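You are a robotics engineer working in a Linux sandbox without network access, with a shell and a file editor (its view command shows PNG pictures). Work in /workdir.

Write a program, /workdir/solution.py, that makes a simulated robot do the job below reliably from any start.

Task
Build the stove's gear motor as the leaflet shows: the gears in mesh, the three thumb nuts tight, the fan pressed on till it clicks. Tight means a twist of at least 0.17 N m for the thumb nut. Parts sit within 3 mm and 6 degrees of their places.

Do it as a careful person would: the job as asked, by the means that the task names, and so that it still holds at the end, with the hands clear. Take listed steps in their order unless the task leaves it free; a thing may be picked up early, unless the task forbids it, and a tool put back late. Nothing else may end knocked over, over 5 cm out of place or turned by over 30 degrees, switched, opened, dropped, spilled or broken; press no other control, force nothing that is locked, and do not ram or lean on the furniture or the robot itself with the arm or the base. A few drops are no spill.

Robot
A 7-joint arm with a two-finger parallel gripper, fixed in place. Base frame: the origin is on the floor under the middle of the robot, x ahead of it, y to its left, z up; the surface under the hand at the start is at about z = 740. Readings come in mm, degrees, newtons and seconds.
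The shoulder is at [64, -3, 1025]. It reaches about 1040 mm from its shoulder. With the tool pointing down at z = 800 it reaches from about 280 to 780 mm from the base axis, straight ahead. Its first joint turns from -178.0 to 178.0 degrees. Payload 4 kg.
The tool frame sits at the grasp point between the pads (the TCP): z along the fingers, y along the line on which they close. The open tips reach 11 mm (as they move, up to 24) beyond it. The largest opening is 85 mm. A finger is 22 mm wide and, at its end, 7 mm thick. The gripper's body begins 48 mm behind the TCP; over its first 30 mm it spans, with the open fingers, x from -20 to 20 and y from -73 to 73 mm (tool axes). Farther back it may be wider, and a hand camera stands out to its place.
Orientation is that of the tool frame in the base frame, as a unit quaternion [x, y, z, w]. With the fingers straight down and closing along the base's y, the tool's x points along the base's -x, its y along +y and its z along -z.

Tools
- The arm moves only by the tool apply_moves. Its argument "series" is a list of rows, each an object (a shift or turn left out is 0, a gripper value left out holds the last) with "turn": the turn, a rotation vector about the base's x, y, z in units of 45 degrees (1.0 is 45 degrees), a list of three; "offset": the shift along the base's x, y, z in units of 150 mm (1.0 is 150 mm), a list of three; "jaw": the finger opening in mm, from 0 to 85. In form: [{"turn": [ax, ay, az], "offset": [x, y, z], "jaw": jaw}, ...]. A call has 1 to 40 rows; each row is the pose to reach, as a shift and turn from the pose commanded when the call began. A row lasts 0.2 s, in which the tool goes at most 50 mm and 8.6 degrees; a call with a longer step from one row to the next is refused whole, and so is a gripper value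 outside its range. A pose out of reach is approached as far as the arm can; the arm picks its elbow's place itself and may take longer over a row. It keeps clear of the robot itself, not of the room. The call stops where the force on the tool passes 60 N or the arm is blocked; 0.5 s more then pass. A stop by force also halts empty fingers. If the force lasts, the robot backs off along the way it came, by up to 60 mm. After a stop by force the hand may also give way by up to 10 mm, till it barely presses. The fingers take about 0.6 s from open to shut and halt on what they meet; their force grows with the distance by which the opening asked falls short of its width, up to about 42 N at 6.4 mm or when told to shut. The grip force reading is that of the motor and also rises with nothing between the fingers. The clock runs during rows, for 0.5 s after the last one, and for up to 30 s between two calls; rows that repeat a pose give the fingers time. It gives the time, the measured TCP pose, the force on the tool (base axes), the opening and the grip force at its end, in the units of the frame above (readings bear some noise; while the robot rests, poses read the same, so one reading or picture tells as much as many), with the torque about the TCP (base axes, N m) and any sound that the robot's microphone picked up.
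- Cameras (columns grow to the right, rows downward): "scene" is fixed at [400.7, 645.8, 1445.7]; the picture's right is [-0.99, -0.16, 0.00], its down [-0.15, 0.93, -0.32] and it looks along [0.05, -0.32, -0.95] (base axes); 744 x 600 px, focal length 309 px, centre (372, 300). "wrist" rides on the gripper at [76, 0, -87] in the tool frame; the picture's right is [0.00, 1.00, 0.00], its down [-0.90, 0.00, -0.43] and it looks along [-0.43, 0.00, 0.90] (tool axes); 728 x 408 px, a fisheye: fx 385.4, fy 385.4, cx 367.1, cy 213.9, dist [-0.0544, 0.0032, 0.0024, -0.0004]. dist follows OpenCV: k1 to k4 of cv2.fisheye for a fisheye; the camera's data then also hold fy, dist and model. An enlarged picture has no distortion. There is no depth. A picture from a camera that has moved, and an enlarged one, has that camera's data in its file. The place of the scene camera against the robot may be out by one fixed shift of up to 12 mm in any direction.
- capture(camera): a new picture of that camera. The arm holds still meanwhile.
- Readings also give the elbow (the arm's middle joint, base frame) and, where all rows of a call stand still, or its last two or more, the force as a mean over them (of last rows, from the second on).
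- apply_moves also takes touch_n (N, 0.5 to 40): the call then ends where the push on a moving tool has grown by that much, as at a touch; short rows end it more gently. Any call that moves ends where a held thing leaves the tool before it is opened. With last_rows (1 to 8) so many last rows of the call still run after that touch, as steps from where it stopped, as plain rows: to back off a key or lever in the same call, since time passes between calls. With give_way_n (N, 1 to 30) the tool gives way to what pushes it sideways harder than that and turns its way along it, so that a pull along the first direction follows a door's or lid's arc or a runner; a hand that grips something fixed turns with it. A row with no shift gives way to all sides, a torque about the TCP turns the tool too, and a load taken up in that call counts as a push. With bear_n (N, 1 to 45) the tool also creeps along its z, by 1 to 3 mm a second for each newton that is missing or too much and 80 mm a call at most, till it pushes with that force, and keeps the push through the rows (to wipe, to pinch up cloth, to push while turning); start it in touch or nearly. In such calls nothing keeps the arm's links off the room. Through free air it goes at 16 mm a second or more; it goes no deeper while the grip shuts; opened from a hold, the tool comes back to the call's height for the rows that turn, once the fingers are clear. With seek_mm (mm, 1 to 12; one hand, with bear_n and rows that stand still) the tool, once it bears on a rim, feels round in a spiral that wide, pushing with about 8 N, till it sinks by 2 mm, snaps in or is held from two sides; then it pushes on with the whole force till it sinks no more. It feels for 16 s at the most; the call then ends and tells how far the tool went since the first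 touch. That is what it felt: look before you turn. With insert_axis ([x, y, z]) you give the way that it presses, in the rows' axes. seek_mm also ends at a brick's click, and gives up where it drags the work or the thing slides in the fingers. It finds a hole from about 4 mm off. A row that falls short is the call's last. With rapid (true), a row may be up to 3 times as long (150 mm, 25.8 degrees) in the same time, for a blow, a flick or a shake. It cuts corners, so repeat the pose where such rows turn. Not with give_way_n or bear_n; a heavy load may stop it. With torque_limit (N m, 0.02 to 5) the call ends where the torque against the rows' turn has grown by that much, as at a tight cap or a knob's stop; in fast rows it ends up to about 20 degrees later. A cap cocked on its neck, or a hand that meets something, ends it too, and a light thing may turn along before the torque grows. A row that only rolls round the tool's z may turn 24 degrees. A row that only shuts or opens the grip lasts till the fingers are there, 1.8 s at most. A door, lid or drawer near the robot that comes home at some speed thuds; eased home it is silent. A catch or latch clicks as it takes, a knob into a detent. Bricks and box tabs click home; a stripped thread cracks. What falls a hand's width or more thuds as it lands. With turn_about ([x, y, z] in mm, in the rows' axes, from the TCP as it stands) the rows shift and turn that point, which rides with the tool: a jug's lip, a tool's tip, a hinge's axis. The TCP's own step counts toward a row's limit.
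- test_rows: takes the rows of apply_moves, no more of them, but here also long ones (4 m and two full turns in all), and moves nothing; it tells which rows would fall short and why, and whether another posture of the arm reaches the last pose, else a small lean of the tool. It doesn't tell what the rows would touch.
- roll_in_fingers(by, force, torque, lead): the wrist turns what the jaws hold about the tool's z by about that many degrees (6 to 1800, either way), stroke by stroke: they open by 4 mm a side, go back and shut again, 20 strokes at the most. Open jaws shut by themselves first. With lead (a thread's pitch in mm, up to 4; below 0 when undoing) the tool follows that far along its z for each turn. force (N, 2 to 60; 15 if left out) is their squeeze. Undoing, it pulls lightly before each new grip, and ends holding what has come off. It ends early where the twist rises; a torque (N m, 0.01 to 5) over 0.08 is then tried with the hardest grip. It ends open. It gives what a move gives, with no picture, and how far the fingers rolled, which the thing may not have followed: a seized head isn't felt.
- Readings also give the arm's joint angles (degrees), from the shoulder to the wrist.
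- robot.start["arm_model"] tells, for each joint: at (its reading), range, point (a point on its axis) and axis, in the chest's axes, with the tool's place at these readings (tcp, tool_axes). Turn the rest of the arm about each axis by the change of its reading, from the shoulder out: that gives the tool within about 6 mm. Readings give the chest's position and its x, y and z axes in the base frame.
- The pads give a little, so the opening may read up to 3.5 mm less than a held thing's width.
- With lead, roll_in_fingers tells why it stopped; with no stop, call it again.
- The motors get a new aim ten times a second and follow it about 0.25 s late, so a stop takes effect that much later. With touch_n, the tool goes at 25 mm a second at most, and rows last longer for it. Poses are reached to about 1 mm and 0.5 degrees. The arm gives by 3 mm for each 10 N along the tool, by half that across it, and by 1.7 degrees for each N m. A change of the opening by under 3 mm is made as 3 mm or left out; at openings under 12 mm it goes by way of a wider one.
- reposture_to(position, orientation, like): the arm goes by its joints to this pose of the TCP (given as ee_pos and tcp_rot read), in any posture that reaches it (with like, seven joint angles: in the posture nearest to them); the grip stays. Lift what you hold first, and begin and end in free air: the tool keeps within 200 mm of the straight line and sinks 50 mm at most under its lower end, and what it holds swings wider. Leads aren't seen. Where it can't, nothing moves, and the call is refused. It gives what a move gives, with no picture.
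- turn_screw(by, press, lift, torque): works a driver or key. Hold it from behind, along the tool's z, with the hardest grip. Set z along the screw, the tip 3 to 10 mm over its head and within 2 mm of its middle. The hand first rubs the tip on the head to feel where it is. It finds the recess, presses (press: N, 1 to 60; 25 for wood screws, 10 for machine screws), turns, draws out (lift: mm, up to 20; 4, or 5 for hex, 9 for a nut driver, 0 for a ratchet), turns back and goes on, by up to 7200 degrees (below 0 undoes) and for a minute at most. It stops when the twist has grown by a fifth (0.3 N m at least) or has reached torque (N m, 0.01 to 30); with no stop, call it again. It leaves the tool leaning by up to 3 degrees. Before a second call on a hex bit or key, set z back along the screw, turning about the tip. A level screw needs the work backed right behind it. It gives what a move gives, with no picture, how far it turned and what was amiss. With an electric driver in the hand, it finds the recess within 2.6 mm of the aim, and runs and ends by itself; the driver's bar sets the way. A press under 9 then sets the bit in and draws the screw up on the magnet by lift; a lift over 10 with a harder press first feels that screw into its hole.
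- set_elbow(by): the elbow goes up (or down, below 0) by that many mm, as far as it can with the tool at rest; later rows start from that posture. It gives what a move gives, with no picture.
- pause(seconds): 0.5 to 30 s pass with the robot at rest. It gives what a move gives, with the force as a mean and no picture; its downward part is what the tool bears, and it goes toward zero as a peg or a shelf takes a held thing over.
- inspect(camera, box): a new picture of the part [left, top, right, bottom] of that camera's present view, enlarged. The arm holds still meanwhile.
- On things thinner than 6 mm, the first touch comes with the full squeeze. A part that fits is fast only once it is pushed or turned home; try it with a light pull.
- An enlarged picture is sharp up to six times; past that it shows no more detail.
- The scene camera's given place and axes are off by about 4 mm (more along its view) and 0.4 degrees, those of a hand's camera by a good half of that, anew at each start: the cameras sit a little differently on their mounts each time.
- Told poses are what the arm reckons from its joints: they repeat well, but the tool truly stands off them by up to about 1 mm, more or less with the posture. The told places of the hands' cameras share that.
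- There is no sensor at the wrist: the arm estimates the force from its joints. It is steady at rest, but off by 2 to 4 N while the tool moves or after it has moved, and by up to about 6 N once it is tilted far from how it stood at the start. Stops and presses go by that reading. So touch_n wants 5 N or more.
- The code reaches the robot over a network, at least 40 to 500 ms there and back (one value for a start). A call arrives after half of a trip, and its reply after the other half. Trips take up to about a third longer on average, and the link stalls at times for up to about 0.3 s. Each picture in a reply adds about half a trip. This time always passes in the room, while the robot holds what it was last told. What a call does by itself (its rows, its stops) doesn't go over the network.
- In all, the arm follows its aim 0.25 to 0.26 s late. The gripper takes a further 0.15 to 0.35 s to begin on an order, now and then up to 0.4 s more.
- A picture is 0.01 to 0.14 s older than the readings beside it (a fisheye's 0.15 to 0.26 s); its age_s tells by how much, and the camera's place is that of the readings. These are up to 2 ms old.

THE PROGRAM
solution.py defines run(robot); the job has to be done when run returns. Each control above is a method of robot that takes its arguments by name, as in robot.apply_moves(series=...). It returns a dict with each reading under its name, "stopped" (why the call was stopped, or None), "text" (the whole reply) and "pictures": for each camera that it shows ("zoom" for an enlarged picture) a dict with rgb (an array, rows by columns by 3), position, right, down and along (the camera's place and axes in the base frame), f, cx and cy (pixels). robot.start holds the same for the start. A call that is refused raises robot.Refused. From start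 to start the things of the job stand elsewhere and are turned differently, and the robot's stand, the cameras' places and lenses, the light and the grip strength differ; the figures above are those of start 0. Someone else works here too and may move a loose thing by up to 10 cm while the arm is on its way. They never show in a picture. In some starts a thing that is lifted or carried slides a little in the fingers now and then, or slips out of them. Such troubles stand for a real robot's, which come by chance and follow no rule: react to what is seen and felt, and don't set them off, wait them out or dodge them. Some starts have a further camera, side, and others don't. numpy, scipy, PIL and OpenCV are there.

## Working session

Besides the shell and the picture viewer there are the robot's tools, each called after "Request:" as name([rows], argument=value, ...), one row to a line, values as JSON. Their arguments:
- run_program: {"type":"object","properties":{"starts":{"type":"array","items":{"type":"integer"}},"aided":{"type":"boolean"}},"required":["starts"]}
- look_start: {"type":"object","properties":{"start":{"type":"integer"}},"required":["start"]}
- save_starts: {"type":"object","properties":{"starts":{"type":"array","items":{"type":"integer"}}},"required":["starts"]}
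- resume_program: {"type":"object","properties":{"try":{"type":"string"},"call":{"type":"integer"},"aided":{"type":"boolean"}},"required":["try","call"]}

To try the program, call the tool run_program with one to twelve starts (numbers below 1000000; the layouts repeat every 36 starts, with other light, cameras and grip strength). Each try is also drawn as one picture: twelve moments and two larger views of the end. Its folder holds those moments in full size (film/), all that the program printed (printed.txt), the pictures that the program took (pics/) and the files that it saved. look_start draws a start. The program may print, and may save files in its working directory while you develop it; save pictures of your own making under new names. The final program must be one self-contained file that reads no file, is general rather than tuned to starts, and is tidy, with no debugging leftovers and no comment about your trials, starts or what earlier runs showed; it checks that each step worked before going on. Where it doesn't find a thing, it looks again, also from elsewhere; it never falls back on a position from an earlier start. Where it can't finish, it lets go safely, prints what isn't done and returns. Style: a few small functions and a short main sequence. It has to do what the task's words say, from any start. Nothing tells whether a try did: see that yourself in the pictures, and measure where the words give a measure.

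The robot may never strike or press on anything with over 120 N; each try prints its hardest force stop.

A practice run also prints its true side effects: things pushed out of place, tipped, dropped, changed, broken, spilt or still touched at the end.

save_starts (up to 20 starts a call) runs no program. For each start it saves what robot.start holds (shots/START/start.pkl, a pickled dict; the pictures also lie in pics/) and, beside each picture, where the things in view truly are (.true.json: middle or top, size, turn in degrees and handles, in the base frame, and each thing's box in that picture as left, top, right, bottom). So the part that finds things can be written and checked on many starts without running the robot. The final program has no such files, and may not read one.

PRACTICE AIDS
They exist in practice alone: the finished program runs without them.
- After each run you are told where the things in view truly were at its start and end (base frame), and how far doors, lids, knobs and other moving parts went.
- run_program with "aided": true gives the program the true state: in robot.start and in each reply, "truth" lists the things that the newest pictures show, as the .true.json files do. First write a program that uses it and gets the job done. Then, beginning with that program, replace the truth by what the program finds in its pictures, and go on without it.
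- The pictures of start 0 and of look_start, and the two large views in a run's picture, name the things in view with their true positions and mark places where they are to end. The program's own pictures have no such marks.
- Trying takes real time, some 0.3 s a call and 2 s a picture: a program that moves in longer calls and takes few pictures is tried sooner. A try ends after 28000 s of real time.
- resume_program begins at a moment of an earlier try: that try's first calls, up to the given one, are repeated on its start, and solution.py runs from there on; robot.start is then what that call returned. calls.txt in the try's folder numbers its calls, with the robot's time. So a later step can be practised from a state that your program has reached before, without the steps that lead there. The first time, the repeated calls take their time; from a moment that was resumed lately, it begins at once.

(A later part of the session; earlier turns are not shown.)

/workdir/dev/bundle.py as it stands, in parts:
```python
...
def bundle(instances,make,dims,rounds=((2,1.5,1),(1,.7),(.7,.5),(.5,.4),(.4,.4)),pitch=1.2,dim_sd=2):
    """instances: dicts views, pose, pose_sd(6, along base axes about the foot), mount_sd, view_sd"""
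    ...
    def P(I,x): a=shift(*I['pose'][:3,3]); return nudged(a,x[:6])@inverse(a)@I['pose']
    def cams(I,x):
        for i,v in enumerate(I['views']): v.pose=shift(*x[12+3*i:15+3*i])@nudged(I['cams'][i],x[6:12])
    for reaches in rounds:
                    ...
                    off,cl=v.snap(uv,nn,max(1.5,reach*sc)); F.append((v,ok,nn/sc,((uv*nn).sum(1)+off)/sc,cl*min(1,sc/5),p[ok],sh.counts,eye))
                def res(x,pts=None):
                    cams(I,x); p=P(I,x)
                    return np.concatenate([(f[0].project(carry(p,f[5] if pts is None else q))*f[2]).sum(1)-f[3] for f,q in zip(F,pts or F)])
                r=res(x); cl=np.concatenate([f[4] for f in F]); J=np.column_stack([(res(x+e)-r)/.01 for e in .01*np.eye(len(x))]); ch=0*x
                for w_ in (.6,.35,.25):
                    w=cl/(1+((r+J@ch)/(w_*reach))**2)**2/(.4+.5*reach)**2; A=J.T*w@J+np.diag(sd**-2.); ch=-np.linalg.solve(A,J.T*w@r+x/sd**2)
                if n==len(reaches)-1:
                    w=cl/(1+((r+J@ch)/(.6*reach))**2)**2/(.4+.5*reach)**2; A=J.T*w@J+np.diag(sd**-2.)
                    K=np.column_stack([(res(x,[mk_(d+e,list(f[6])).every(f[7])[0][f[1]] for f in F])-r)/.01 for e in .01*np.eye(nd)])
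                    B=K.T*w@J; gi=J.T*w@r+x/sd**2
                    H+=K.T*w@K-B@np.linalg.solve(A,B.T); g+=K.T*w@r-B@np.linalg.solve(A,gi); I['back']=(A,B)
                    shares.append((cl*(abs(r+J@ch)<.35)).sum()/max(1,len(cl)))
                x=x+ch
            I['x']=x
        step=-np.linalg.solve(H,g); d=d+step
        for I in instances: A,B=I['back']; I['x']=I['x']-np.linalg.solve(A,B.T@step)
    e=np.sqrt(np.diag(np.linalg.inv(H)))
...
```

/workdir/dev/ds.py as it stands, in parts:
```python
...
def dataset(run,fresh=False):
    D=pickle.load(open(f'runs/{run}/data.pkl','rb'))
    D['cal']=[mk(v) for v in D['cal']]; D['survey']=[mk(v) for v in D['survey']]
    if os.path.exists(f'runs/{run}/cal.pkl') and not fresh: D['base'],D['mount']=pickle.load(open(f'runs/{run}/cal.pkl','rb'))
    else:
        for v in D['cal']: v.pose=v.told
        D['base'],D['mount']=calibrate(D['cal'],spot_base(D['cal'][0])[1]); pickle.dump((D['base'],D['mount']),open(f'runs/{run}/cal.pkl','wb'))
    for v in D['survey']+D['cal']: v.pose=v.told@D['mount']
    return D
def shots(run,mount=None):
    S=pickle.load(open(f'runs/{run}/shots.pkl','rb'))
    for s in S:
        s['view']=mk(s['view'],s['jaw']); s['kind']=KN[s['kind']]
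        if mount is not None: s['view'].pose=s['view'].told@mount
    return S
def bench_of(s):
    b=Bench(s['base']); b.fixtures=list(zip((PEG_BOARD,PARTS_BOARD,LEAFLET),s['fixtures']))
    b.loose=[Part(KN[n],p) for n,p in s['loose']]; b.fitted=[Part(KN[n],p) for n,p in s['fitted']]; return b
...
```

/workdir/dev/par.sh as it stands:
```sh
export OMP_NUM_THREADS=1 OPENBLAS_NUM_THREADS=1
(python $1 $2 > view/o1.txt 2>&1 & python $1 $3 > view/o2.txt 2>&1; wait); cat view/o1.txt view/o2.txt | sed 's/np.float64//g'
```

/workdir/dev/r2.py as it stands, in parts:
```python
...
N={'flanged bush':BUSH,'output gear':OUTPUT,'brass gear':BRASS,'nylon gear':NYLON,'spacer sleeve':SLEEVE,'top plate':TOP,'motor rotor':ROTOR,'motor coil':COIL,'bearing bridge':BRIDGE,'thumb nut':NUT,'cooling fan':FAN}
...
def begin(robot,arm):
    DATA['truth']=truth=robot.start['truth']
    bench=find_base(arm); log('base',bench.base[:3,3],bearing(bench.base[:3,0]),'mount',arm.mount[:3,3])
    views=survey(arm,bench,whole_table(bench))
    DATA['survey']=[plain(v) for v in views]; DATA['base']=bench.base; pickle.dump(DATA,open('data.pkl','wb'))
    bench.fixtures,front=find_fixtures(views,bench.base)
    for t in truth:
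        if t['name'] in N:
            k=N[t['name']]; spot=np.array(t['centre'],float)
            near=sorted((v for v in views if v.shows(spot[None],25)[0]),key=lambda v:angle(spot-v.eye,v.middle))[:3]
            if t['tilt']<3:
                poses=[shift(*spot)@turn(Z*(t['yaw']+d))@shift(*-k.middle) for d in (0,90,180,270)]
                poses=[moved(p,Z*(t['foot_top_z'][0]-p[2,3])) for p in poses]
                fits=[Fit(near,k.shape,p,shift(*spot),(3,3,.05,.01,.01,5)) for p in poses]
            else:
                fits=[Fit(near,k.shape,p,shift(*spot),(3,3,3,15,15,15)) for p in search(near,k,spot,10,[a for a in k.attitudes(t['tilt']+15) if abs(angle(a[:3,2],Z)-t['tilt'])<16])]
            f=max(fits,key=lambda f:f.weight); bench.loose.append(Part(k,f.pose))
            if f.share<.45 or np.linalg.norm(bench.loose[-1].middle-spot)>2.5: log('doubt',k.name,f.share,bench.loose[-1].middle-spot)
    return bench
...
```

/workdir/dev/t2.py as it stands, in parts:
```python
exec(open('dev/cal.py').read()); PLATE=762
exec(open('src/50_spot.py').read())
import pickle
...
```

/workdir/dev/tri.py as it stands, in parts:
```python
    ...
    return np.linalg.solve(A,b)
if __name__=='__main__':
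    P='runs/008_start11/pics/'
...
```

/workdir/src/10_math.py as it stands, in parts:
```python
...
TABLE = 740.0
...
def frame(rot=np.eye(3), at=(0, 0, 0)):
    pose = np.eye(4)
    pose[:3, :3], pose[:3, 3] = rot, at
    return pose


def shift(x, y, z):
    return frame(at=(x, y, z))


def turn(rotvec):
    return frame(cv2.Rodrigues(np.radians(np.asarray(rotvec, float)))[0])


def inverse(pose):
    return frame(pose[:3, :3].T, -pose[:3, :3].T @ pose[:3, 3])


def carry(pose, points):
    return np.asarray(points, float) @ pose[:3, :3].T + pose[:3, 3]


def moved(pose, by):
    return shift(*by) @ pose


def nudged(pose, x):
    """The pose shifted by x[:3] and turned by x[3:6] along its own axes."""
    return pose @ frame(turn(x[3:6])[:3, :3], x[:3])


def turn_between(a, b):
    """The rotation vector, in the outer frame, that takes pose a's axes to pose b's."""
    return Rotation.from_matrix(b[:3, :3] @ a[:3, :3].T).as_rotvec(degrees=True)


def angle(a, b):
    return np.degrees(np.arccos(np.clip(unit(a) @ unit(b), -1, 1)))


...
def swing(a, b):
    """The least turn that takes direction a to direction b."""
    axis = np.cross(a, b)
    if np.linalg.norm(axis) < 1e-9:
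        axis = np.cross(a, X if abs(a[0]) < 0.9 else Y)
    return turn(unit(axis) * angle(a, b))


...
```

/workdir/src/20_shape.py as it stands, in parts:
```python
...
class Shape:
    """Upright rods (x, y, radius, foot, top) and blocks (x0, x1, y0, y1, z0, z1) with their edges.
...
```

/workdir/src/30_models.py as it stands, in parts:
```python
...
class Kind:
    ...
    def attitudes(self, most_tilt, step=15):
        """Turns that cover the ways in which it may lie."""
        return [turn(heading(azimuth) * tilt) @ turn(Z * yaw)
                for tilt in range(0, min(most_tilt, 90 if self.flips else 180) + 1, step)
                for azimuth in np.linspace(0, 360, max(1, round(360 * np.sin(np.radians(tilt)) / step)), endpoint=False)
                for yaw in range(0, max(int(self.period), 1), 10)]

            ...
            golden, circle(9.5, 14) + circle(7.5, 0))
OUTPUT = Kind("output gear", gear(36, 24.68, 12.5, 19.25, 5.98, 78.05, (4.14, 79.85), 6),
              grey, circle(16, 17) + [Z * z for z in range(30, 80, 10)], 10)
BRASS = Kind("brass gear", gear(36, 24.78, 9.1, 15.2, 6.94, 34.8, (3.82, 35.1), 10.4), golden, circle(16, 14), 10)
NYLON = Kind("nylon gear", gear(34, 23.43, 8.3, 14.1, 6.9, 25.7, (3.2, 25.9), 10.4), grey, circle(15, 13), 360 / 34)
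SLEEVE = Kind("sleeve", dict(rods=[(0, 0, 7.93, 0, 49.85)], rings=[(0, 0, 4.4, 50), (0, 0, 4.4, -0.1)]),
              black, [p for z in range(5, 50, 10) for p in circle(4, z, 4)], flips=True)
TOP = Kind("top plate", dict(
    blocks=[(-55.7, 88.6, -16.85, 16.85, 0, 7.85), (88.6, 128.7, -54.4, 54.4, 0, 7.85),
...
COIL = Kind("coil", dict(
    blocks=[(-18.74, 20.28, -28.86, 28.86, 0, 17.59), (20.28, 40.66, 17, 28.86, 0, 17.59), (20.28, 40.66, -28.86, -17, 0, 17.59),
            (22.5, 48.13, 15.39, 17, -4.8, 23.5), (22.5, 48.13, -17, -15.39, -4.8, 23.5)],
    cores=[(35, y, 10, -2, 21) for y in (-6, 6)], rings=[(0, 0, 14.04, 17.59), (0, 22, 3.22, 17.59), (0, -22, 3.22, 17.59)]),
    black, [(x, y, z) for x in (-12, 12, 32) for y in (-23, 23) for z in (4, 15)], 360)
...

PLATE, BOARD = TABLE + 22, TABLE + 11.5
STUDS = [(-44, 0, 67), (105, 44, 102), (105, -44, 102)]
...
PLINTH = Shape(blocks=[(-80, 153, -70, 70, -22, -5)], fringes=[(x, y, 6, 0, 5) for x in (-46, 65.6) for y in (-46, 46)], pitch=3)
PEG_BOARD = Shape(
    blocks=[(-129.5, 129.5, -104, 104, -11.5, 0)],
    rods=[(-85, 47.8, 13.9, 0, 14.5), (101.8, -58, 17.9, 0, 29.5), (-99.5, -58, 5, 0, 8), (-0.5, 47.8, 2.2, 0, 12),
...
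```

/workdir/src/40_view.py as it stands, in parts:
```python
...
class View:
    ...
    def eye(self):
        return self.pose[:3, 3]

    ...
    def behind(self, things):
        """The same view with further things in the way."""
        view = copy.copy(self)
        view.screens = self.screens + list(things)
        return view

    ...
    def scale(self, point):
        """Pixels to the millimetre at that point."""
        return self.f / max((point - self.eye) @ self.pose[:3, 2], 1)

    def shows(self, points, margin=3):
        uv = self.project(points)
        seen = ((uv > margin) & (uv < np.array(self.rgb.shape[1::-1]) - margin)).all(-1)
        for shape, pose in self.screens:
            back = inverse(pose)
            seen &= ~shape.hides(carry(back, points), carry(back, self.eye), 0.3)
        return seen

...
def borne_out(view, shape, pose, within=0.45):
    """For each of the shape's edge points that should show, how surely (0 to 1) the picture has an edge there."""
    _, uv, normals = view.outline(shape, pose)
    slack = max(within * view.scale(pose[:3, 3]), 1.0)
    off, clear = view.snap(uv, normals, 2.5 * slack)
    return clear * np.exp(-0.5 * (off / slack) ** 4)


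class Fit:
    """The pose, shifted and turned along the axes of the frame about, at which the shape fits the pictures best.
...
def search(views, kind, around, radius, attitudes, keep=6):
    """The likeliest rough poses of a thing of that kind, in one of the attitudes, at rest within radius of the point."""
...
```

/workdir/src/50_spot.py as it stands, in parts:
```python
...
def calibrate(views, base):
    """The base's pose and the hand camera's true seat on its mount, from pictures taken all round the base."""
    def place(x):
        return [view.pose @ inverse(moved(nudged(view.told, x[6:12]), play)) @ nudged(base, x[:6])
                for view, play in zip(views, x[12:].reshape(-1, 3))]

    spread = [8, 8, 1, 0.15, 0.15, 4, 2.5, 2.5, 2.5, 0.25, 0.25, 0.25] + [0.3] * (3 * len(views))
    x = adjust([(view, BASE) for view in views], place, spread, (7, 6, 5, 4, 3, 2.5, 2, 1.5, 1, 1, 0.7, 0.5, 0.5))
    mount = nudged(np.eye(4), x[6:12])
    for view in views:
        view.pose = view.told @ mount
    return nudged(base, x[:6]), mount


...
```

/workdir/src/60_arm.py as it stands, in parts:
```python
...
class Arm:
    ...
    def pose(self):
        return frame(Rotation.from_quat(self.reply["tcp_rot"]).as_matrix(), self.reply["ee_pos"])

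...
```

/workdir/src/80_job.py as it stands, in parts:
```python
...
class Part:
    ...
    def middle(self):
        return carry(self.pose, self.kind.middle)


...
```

View /workdir/view/a.png

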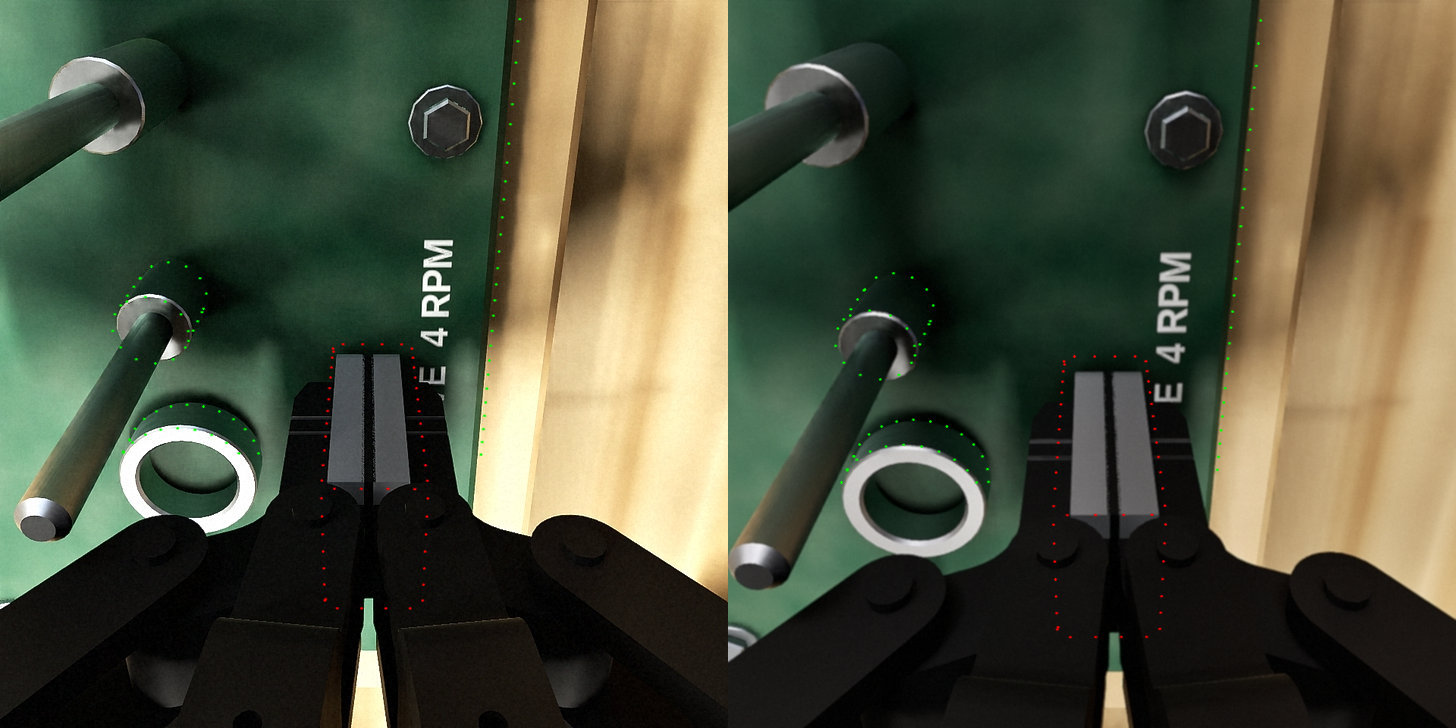

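```bash
cd /workdir; python - <<'E'
s=open('src/30_models.py').read()
a=s.index('PLATE, BOARD ='); b=s.index('PEG_BOARD = ')
s=s[:a]+'''PLATE, BOARD = TABLE + 24, TABLE + 12
STUDS = [(-44, 0, 66), (105, 44, 101.3), (105, -44, 101.3)]
BASE = Shape(
    rods=[(0, 0, 12.8, 0, 7.1), (36, 0, 5.85, 0, 13.4), (72, 0, 5.85, 0, 22.4), (36, 0, 2.9, 13.4, 55.1),
          (72, 0, 2.9, 22.4, 55.1), *[(x, y, 2.9, 0, top - 1.3) for x, y, top in STUDS]],
    blocks=[(-58, 130.7, -55.8, 55.8, -4.8, -2.1)], fringes=[(x, y, 3, 0, top) for x, y, top in STUDS],
    rings=[(0, 0, 9.4, 7.1), *[(x, y, 5.55, 0.7) for x in (-46, 65.6) for y in (-45.8, 45.8)]], pitch=2)
BASE_MIDDLE = 36.0
PLINTH = Shape(blocks=[(-80, 153, -70, 70, -24, -6), (-57, 130, -55, 55, -6, 0)],
               fringes=[(x, y, 6, 0, 4) for x in (-46, 65.6) for y in (-46, 46)], pitch=3)
'''+s[b:]
s=s.replace('-11.5, 0)','-12, 0)')
open('src/30_models.py','w').write(s)
s=open('src/50_spot.py').read()
s=s.replace("spread = [8, 8, 1, 0.15, 0.15, 4,","spread = [8, 8, 0.1, 0.02, 0.02, 4,").replace("0.25, 0.25, 0.25] + [0.3]","0.2, 0.2, 0.2] + [0.25]")
open('src/50_spot.py','w').write(s)
E
rm runs/*/cal.pkl
cat > dev/t13.py <<'E'
exec(open('dev/ds.py').read())
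M=[]
for r in sorted(glob.glob('runs/01[1-3]*')):
    D=dataset(r[5:]); M.append([D['base'][2,3],*D['mount'][:3,3],*turn_between(np.eye(4),D['mount'])])
    sh=np.mean([borne_out(v,BASE,D['base']).mean() for v in D['cal']]); print(r[5:],np.array(M[-1]),round(sh,2))
M=np.array(M); print(M.mean(0),M.std(0))
E
python dev/t13.py
```

```text
011_start0 [764.02   0.17  -2.7    1.02  -0.07   0.05  -0.05] 0.82
011_start10 [763.96   0.47  -0.     3.94   0.19  -0.1   -0.11] 0.69
011_start13 [763.98   1.    -1.06   3.96   0.03  -0.22  -0.02] 0.81
011_start2 [764.04  -2.38   2.35   0.57  -0.06   0.21   0.2 ] 0.63
011_start21 [763.99  -0.14   0.46  -0.24   0.26   0.14  -0.07] 0.78
011_start22 [763.98  -0.73   1.57   3.68  -0.09   0.05  -0.03] 0.76
011_start27 [764.01  -0.23  -0.35   1.31  -0.08   0.     0.24] 0.49
011_start29 [764.02   0.99  -1.74   3.51   0.02   0.03  -0.17] 0.73
011_start31 [763.99   2.41   0.84   1.61  -0.01   0.01   0.19] 0.73
011_start35 [763.98  -0.28  -1.2   -2.49  -0.14  -0.15  -0.04] 0.81
011_start4 [763.99   0.67   0.85  -0.87   0.01  -0.03   0.07] 0.81
011_start7 [763.99  -0.21  -2.17   5.32  -0.12  -0.16   0.01] 0.85
012_start24 [764.    -0.14  -1.89  -0.2   -0.06   0.03   0.07] 0.85
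012_start5 [764.01  -2.66  -1.94   6.42  -0.1    0.16   0.19] 0.81
012_start8 [764.02  -1.93   0.38   0.86  -0.02   0.01  -0.  ] 0.82
013_start12 [763.99   0.16   1.46   1.72   0.03   0.21  -0.16] 0.86
013_start3 [764.    -0.65   0.98   1.03   0.18  -0.04  -0.09] 0.85
013_start8 [764.01  -1.91   0.38   0.88  -0.03   0.01  -0.02] 0.83
[764.    -0.3   -0.21   1.78  -0.     0.01   0.01] [0.02 1.25 1.44 2.21 0.11 0.12 0.12]
```

```bash
cd /workdir; cat > dev/t14.py <<'E'
exec(open('dev/ds.py').read())
for r in ('013_start3','013_start12','013_start8'):
    D=dataset(r); b=D['base']; R=[]
    for s in shots(r,D['mount']):
        if s['tag'] in('sight','down','seated') and len(s['state']['fitted'])<8:
            v=s['view']; be=bench_of(s['state']); k=s['kind']
            vv=v.behind([(p.kind.shape,p.pose) for p in be.fitted]+[(k.shape,s['pose'])])
            c=v.eye+v.middle*(v.eye[2]-775)/-v.middle[2]; ab=frame(swing(Z,v.middle)[:3,:3],c)
            f=Fit([vv],BASE,b,ab,(2,2,3,.02,.02,.1),(2,1.5,1,.7,.5,.5)); x=(inverse(ab)@f.pose@inverse(b)@ab)[:3,3]
            R.append([np.linalg.norm(c-v.eye),x[2],f.share,*(carry(f.pose@inverse(b),c)-c)])
    R=np.array(R); R=R[R[:,2]>.5]; print(r,len(R),'range',R[:,0].mean().round(),'along',np.median(R[:,1]).round(2),R[:,1].std().round(2),'xyz',np.median(R[:,3:],0),R[:,3:].std(0))
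    R=[]
    for v in D['survey']:
        if v.shows(carry(b,BASE.points)).mean()>.6:
            c=carry(b,(36,0,10)); ab=frame(swing(Z,c-v.eye)[:3,:3],c)
            f=Fit([v],BASE,b,ab,(2,2,5,.02,.02,.1),(2,1.5,1,.7,.5,.5)); R.append([np.linalg.norm(c-v.eye),(inverse(ab)@f.pose@inverse(b)@ab)[2,3],f.share])
    print(np.array(R).T)
E
python dev/t14.py
```

```text
013_start3 23 range 188.0 along 0.5 0.89 xyz [ 0.07  0.02 -0.61] [0.39 0.26 0.83]
[[463.82 462.76 452.41 454.18]
 [ -0.62  -1.71  -0.68  -0.61]
 [  0.85   0.82   0.86   0.87]]
013_start12 23 range 191.0 along 0.47 1.04 xyz [ 0.14 -0.04 -0.55] [0.67 0.19 0.88]
[[462.76 462.78 439.42 452.98]
 [ -0.39  -0.93   5.53  -0.49]
 [  0.85   0.73   0.55   0.89]]
013_start8 3 range 145.0 along 0.81 0.08 xyz [-0.39  0.47 -0.66] [0.17 0.17 0.09]
[[463.99 463.78 452.86 453.78]
 [ -0.45  -1.04  -0.39  -0.5 ]
 [  0.84   0.74   0.82   0.84]]
```

```bash
cd /workdir; python - <<'E'
s=open('dev/bundle.py').read()
s=s.replace("    def cams(I,x):\n","    def cams(I,x,dd=None):\n        if 'fs' in names:\n            for v in I['views']: v.f=v.__dict__.setdefault('f0',v.f)*(1+(d if dd is None else dd)[names.index('fs')]/100)\n")
s=s.replace("def res(x,pts=None):\n                    cams(I,x);","def res(x,pts=None,dd=None):\n                    cams(I,x,dd);").replace("for f in F])-r)/.01 for e in .01*np.eye(nd)","for f in F],d+e)-r)/.01 for e in .01*np.eye(nd)")
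open('dev/bundle.py','w').write(s)
E
cat > dev/b1.py <<'E'
exec(open('dev/bundle.py').read())
def make(d):
    return dict(rods=[(0,0,d.ro,0,d.rh),(d.a1,0,d.cr,0,d.c1),(d.a2,0,d.cr,0,d.c2),(d.a1,0,d.pr,d.c1,d.p1),(d.a2,0,d.pr,d.c2,d.p2),(d.a0,0,d.pr,0,d.s1),(d.a3,d.b3,d.pr,0,d.s2),(d.a3,-d.b3,d.pr,0,d.s2)],
     blocks=[(d.x0,d.x1,-d.y,d.y,d.z0,d.z1)],rings=[(0,0,d.ri,d.rh),*[(x,y,d.br,d.bh) for x in (d.bx0,d.bx1) for y in (-d.by,d.by)]])
dims=dict(fs=0,a0=-44,a1=36,a2=72,a3=105,b3=44,ro=12.8,ri=9.4,rh=7.1,cr=5.85,c1=13.4,c2=22.4,pr=2.9,p1=55.1,p2=55.1,s1=64.7,s2=100,x0=-58,x1=130.7,y=55.8,z0=-4.8,z1=-2.1,br=5.55,bh=.7,bx0=-46,bx1=65.6,by=45.8)
I=[]
for r in sorted(glob.glob(sys.argv[1])):
    D=dataset(r[5:]); b=D['base']; V=D['cal']+[v for v in D['survey'] if v.shows(carry(b,BASE.points)).mean()>.4]
    I.append(dict(views=V,pose=b,pose_sd=(3,3,.01,.02,.02,1),mount_sd=(2,2,3,.15,.15,.15),view_sd=.15 if r[7]!='1' else .3,m0=D['mount']))
sh=bundle(I,make,dims,rounds=((1.5,1),(1,.7),(.7,.5),(.5,.5),(.5,.4),(.4,.4),(.4,.4)))
M=np.array([[*(m:=nudged(i['m0'],i['x'][6:12]))[:3,3],*turn_between(np.eye(4),m)] for i in I]); print(M.mean(0),M.std(0))
print('play',np.array([i['x'][12:].reshape(-1,3).std(0) for i in I]).mean(0))
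E
sh dev/par.sh dev/b1.py 'runs/011*' 'runs/01[23]*' 2>&1 | head -0; export OMP_NUM_THREADS=1; python dev/b1.py 'runs/011*' & python dev/b1.py 'runs/01[23]*'; wait
```

```text
6 fs=-0.11(-0.1), a0=-44.06(-0.1), a1=36.20(+0.2), a2=72.46(+0.5), a3=105.66(+0.7), b3=44.01(+0.0), ro=12.86(+0.1), ri=9.42(+0.0), rh=7.35(+0.3), cr=5.90(+0.1), c1=13.68(+0.3), c2=22.70(+0.3), pr=2.92(+0.0), p1=55.44(+0.3), p2=55.41(+0.3), s1=65.12(+0.4), s2=100.49(+0.5), x0=-58.05(-0.1), x1=131.82(+1.1), y=56.00(+0.2), z0=-4.58(+0.2), z1=-1.85(+0.2), br=5.55(-0.0), bh=0.93(+0.2), bx0=-46.05(-0.0), bx1=65.94(+0.3), by=45.99(+0.2) | share 0.36
[-1.38  0.15  0.78 -0.02  0.1  -0.04] [0.93 1.37 2.18 0.1  0.15 0.18]
play [0.1  0.07 0.05]
12 fs=-0.08(-0.1), a0=-44.04(-0.0), a1=36.19(+0.2), a2=72.46(+0.5), a3=105.67(+0.7), b3=44.00(+0.0), ro=12.84(+0.0), ri=9.44(+0.0), rh=7.46(+0.4), cr=5.89(+0.0), c1=13.73(+0.3), c2=22.77(+0.4), pr=2.91(+0.0), p1=55.49(+0.4), p2=55.47(+0.4), s1=65.18(+0.5), s2=100.54(+0.5), x0=-58.01(-0.0), x1=131.92(+1.2), y=55.99(+0.2), z0=-4.52(+0.3), z1=-1.82(+0.3), br=5.55(+0.0), bh=0.98(+0.3), bx0=-46.02(-0.0), bx1=65.94(+0.3), by=45.97(+0.2) | share 0.34
[ 0.08 -0.1   0.75 -0.04 -0.   -0.03] [1.09 1.52 2.22 0.13 0.14 0.16]
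play [0.24 0.22 0.13]
```

```bash
cd /workdir; python - <<'E'
s=open('src/30_models.py').read()
a=s.index('STUDS = '); b=s.index('PEG_BOARD = ')
s=s[:a]+'''POSTS, MOTOR = (36.2, 72.45), 105.7
STUDS = [(-44, 0, 66.7), (MOTOR, 44, 102), (MOTOR, -44, 102)]
BASE = Shape(
    rods=[(0, 0, 12.85, 0, 7.45), (POSTS[0], 0, 5.9, 0, 13.75), (POSTS[1], 0, 5.9, 0, 22.75), (POSTS[0], 0, 2.92, 13.75, 55.5),
          (POSTS[1], 0, 2.92, 22.75, 55.5), *[(x, y, 2.92, 0, top - 1.5) for x, y, top in STUDS]],
    blocks=[(-58, 131.9, -56, 56, -4.5, -1.8)], fringes=[(x, y, 3, 0, top) for x, y, top in STUDS],
    rings=[(0, 0, 9.45, 7.45), *[(x, y, 5.55, 1) for x in (-46, 66) for y in (-46, 46)]], pitch=2)
BASE_MIDDLE = 37.0
PLINTH = Shape(blocks=[(-80, 154, -70, 70, -24, -6), (-57, 131, -55, 55, -6, 0)],
               fringes=[(x, y, 6, 0, 4) for x in (-46, 66) for y in (-46, 46)], pitch=3)
'''+s[b:]
open('src/30_models.py','w').write(s)
E
rm runs/*/cal.pkl; python dev/t13.py | tail -1
cat > dev/b2.py <<'E'
exec(open('dev/bundle.py').read())
def gearm(teeth):
    def make(d):
        fl=[carry(turn(Z*a),[(d.r0,d.w0*s,d.z0),(d.r1,d.w1*s,d.z1)]) for a in np.arange(teeth)*360/teeth for s in (-1,1)]
        return dict(rods=[(0,0,d.hub,d.over,d.top)],cores=[(0,0,d.root-.3,d.over-6,d.over-.2)],paths=fl,rings=[(0,0,d.root,d.zr),(0,0,d.re,d.ze),(0,0,d.ra,d.za),(0,0,d.rb,d.zb)])
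    return make
def gd(root,over,hub,top,re,ze,ra,rb): return dict(root=root,over=over,hub=hub,top=top,re=re,ze=ze,zr=over,r0=root+.4,r1=root+3.5,w0=.8,w1=.25,z0=over-.7,z1=over-.7,ra=ra,za=over,rb=rb,zb=over)
M={'bush':(lambda d:dict(rods=[(0,0,d.r1,d.z0,d.z1),(0,0,d.r2,d.z1,d.z2)],rings=[(0,0,d.r3,d.z3),(0,0,d.r4,d.z4),(0,0,d.r5,d.z5)]),dict(r1=8.85,z0=.5,z1=8,r2=11.9,z2=14.2,r3=7.1,z3=14.7,r4=6.3,z4=13.8,r5=11.3,z5=14.7)),
'output gear':(gearm(36),gd(24.68,19.9,5.98,78.9,4.14,80.8,19,21.3)),
'brass gear':(gearm(36),gd(24.78,15.8,6.94,35.4,3.82,35.8,19,21.3)),
'nylon gear':(gearm(34),gd(23.43,14.8,6.9,26.4,3.8,26.7,18,20)),
'sleeve':(lambda d:dict(rods=[(0,0,d.r,d.z0,d.z1)],rings=[(0,0,d.r2,d.z2)]),dict(r=7.93,z0=.4,z1=50.4,r2=4.4,z2=50.8)),
'top plate':(lambda d:dict(blocks=[(d.x0,d.x1,-d.y0,d.y0,d.z0,d.z1),(d.x1,d.x2,-d.y1,d.y1,d.z0,d.z1),(d.x1,d.x2,d.y2,d.y3,d.z1,d.z2),(d.x1,d.x2,-d.y3,-d.y2,d.z1,d.z2)],rods=[(d.px,s*d.py,d.pr,d.z2,d.z3) for s in(-1,1)],
   rings=[(x,y,d.hr,d.z4) for x,y in ((d.a0,0),(d.a1,0),(d.a2,0),(d.a3,d.b3),(d.a3,-d.b3))]+[(0,0,d.r0,d.z4),(d.a4,0,d.r1,d.z4)]),
   dict(x0=-56,x1=89,x2=129.5,y0=16.9,y1=54.6,y2=17.4,y3=25.5,z0=.3,z1=7.9,z2=14.1,z3=20.4,z4=8,px=105.7,py=22,pr=2.2,hr=3.6,a0=-44,a1=36.2,a2=72.45,a3=105.7,b3=44,a4=105.7,r0=6.6,r1=11)),
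'rotor':(lambda d:dict(rods=[(0,0,d.r1,d.z1,d.z0),(0,0,d.r2,d.z2,d.z1),(0,0,d.r3,d.z4,d.z3),(0,0,d.r3,d.z6,d.z5)],cores=[(0,0,11,31.5,35),(0,0,9.7,21,28),(0,0,4.5,0,21)],rings=[(0,0,d.r4,d.z2),(0,0,d.r3,d.z7),(0,0,d.r5,d.z8),(0,0,d.r6,d.z9)]),
   dict(r1=3,z0=78.6,z1=70.2,r2=4,z2=53.2,r3=12.95,z3=52,z4=35,z5=31.5,z6=28.3,r4=11.8,z7=36.8,r5=2,z8=79.7,r6=9.7,z9=20.7)),
'coil':(lambda d:dict(blocks=[(d.x0,d.x1,-d.y,d.y,d.z0,d.z1),(d.x1,d.x2,d.y1,d.y,d.z0,d.z1),(d.x1,d.x2,-d.y,-d.y1,d.z0,d.z1),(d.x3,d.x4,d.y2,d.y1,d.z2,d.z3),(d.x3,d.x4,-d.y1,-d.y2,d.z2,d.z3)],cores=[(35,y,10,-2,21) for y in(-6,6)],rings=[(0,0,d.r,17.8),(d.hx,d.hy,d.hr,17.8),(d.hx,-d.hy,d.hr,17.8)]),
   dict(x0=-18.8,x1=20.3,x2=40.8,y=28.9,y1=17,y2=15.4,z0=0,z1=17.7,x3=22.5,x4=48.2,z2=-4.8,z3=23.5,r=14.05,hx=0,hy=22,hr=3.2)),
'bridge':(lambda d:dict(blocks=[(-d.x,d.x,-d.y,d.y,d.z1,d.z2)],rods=[(0,d.ly,d.lr,d.z0,d.z1),(0,-d.ly,d.lr,d.z0,d.z1),(0,0,d.br,d.z2,d.z3)],rings=[(0,d.hy,d.hr,d.z4),(0,-d.hy,d.hr,d.z4),(0,0,d.r,d.z5)]),
   dict(x=9.85,y=52.7,z0=.3,z1=27,z2=34.7,z3=38.8,z4=34.8,z5=39,ly=44,lr=8.8,br=8.05,hy=44,hr=3.9,r=5)),
'nut':(lambda d:dict(rods=[(0,0,d.r0,d.z0,d.z1),(0,0,d.r1,d.z1,d.z2)],rings=[(0,0,d.r2,d.z3)]),dict(r0=8,z0=.3,z1=5.5,r1=12.5,z2=14.6,r2=3.4,z3=14.9)),
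'fan':(lambda d:dict(rods=[(0,0,d.r,d.z1,d.z2)],cores=[(0,0,7,0,11)],paths=[carry(turn(Z*a),[(6.5,d.y0,d.h0),(d.x1,d.y1,d.h1),(d.x2,d.y2,d.h2),(6.5,d.y3,d.h3)]) for a in range(0,360,60)]),
   dict(r=8,z1=11.4,z2=19.4,y0=-1.74,h0=3.6,x1=22.4,y1=-8.28,h1=1.7,x2=22.25,y2=8.67,h2=7.8,y3=2.08,h3=7.8))}
def instances(names):
    I={n:[] for n in names}
    for r in sorted(glob.glob('runs/0*')):
        if not os.path.exists(r+'/data.pkl') or r<'runs/011': continue
        D=dataset(r[5:]); S=shots(r[5:],D['mount']) if os.path.exists(r+'/shots.pkl') else []
        for t in D['truth']:
            k=N.get(t['name'])
            if not k or k.name not in names or (t['tilt']>0 and k is not COIL) or t['tilt']>10: continue
            spot=np.array(t['centre'],float); near=sorted((v for v in D['survey'] if v.shows(spot[None],25)[0]),key=lambda v:angle(spot-v.eye,v.middle))[:4]
            if k is COIL: fits=[Fit(near,k.shape,p,shift(*spot),(3,3,3,15,15,15)) for p in search(near[:3],k,spot,10,k.attitudes(15))]
            else:
                poses=[shift(*spot)@turn(Z*(t['yaw']+d))@shift(*-k.middle) for d in ((0,90,180,270) if k.period>=180 else (0,))]
                fits=[Fit(near,k.shape,moved(p,Z*(t['foot_top_z'][0]-p[2,3])),shift(*spot),(3,3,.05,.01,.01,5)) for p in poses]
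            f=max(fits,key=lambda f:f.weight)
            near+=[s['view'] for s in S if s['tag']=='pick' and s['kind'] is k and np.linalg.norm(s['pose'][:3,3]-f.pose[:3,3])<4]
            if f.share>.4: I[k.name].append(dict(views=[copy.copy(v) for v in near],pose=f.pose,pose_sd=(2,2,2,3,3,3) if k is COIL else (2,2,.02,.02,.02,3),view_sd=.25))
    return I
if __name__=='__main__':
    names=[a.replace('_',' ') for a in sys.argv[1:]]; I=instances(names); ims=[]
    for n in names:
        L=sorted(I[n],key=lambda i:-i['views'][-1].scale(i['pose'][:3,3]))[:24]
        print(n,end=' '); sh=bundle(L,*M[n],rounds=((1.5,1),(1,.7),(.7,.5),(.5,.4),(.4,.4)),dim_sd=1)
        sh=Shape(**{**M[n][0](type('D',(),bundle.last)),'pitch':1.5}) if hasattr(bundle,'last') else sh
E
time sh dev/par.sh dev/b2.py "bush output_gear brass_gear sleeve nut fan" "nylon_gear top_plate rotor coil bridge"
```

```text
[763.99  -0.21   0.05   0.48  -0.02  -0.01   0.02] [0.02 1.29 1.46 2.22 0.11 0.13 0.12]
bush 14 r1=9.00(+0.1?), z0=0.31(-0.2?), z1=6.92(-1.1?), r2=11.70(-0.2), z2=14.23(+0.0), r3=6.95(-0.2), z3=14.41(-0.3), r4=6.30(+0.0?), z4=13.80(+0.0?), r5=11.62(+0.3), z5=14.33(-0.4) | share 0.25
output gear 16 root=24.89(+0.2), over=19.47(-0.4?), hub=6.02(+0.0), top=78.58(-0.3), re=4.20(+0.1), ze=80.36(-0.4), zr=19.05(-0.8), r0=25.12(+0.0?), r1=28.14(-0.0?), w0=0.75(-0.1), w1=0.34(+0.1), z0=19.46(+0.3?), z1=18.91(-0.3?), ra=19.02(+0.0), za=20.05(+0.1?), rb=21.38(+0.1), zb=19.67(-0.2) | share 0.24
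brass gear 15 root=25.02(+0.2), over=15.98(+0.2?), hub=6.98(+0.0), top=35.31(-0.1?), re=3.44(-0.4), ze=35.59(-0.2?), zr=15.20(-0.6), r0=25.20(+0.0?), r1=28.30(+0.0?), w0=0.68(-0.1), w1=0.43(+0.2), z0=15.38(+0.3?), z1=15.11(+0.0?), ra=18.61(-0.4), za=15.74(-0.1), rb=21.34(+0.0), zb=15.61(-0.2) | share 0.21
sleeve 24 r=7.85(-0.1), z0=-0.07(-0.5), z1=50.20(-0.2), r2=4.27(-0.1), z2=50.70(-0.1) | share 0.30
nut 24 r0=8.00(+0.0?), z0=0.30(+0.0?), z1=4.85(-0.6?), r1=12.43(-0.1), z2=14.11(-0.5), r2=3.35(-0.0), z3=14.24(-0.7?) | share 0.21
fan 16 r=8.03(+0.0), z1=10.41(-1.0?), z2=18.54(-0.9?), y0=-1.87(-0.1), h0=1.70(-1.9?), x1=22.54(+0.1), y1=-8.32(-0.0?), h1=0.77(-0.9?), x2=22.37(+0.1), y2=8.69(+0.0?), h2=6.89(-0.9?), y3=2.13(+0.1), h3=6.98(-0.8?) | share 0.23
nylon gear 15 root=23.72(+0.3), over=14.43(-0.4?), hub=6.83(-0.1), top=25.81(-0.6?), re=2.96(-0.8), ze=26.00(-0.7?), zr=14.06(-0.7), r0=23.93(+0.1?), r1=26.99(+0.1?), w0=1.19(+0.4?), w1=0.54(+0.3?), z0=13.86(-0.2?), z1=14.14(+0.0?), ra=18.31(+0.3), za=14.98(+0.2?), rb=20.18(+0.2), zb=14.61(-0.2?) | share 0.17
top plate 18 x0=-55.96(+0.0), x1=89.13(+0.1), x2=129.64(+0.1), y0=16.99(+0.1), y1=54.78(+0.2), y2=17.46(+0.1), y3=25.60(+0.1), z0=-0.63(-0.9), z1=7.25(-0.6), z2=13.74(-0.4), z3=20.02(-0.4?), z4=7.49(-0.5), px=105.74(+0.0), py=21.79(-0.2), pr=2.24(+0.0), hr=3.41(-0.2), a0=-43.97(+0.0), a1=36.20(+0.0), a2=72.49(+0.0), a3=105.72(+0.0), b3=43.96(-0.0), a4=105.76(+0.1), r0=6.39(-0.2), r1=10.97(-0.0) | share 0.26
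rotor 18 r1=2.96(-0.0), z0=78.45(-0.2?), z1=70.09(-0.1?), r2=3.96(-0.0), z2=52.91(-0.3), r3=13.00(+0.0), z3=51.54(-0.5), z4=34.60(-0.4), z5=31.76(+0.3), z6=28.21(-0.1?), r4=11.80(-0.0), z7=36.78(-0.0), r5=1.93(-0.1), z8=79.42(-0.3?), r6=10.30(+0.6?), z9=20.83(+0.1?) | share 0.24
coil 11 x0=-18.94(-0.1), x1=19.91(-0.4), x2=40.72(-0.1), y=28.87(-0.0), y1=17.15(+0.2), y2=15.36(-0.0), z0=0.24(+0.2), z1=17.66(-0.0), x3=22.01(-0.5), x4=48.04(-0.2), z2=-4.68(+0.1?), z3=23.31(-0.2), r=13.98(-0.1), hx=0.02(+0.0), hy=21.56(-0.4), hr=3.13(-0.1) | share 0.24
bridge 13 x=9.91(+0.1), y=52.85(+0.1), z0=0.01(-0.3?), z1=26.83(-0.2?), z2=34.31(-0.4), z3=38.14(-0.7?), z4=34.35(-0.4?), z5=38.43(-0.6?), ly=43.94(-0.1), lr=8.94(+0.1), br=8.18(+0.1), hy=44.01(+0.0), hr=3.54(-0.4), r=4.87(-0.1) | share 0.25
real	1m36.828s
user	2m29.346s
sys	0m3.655s
```

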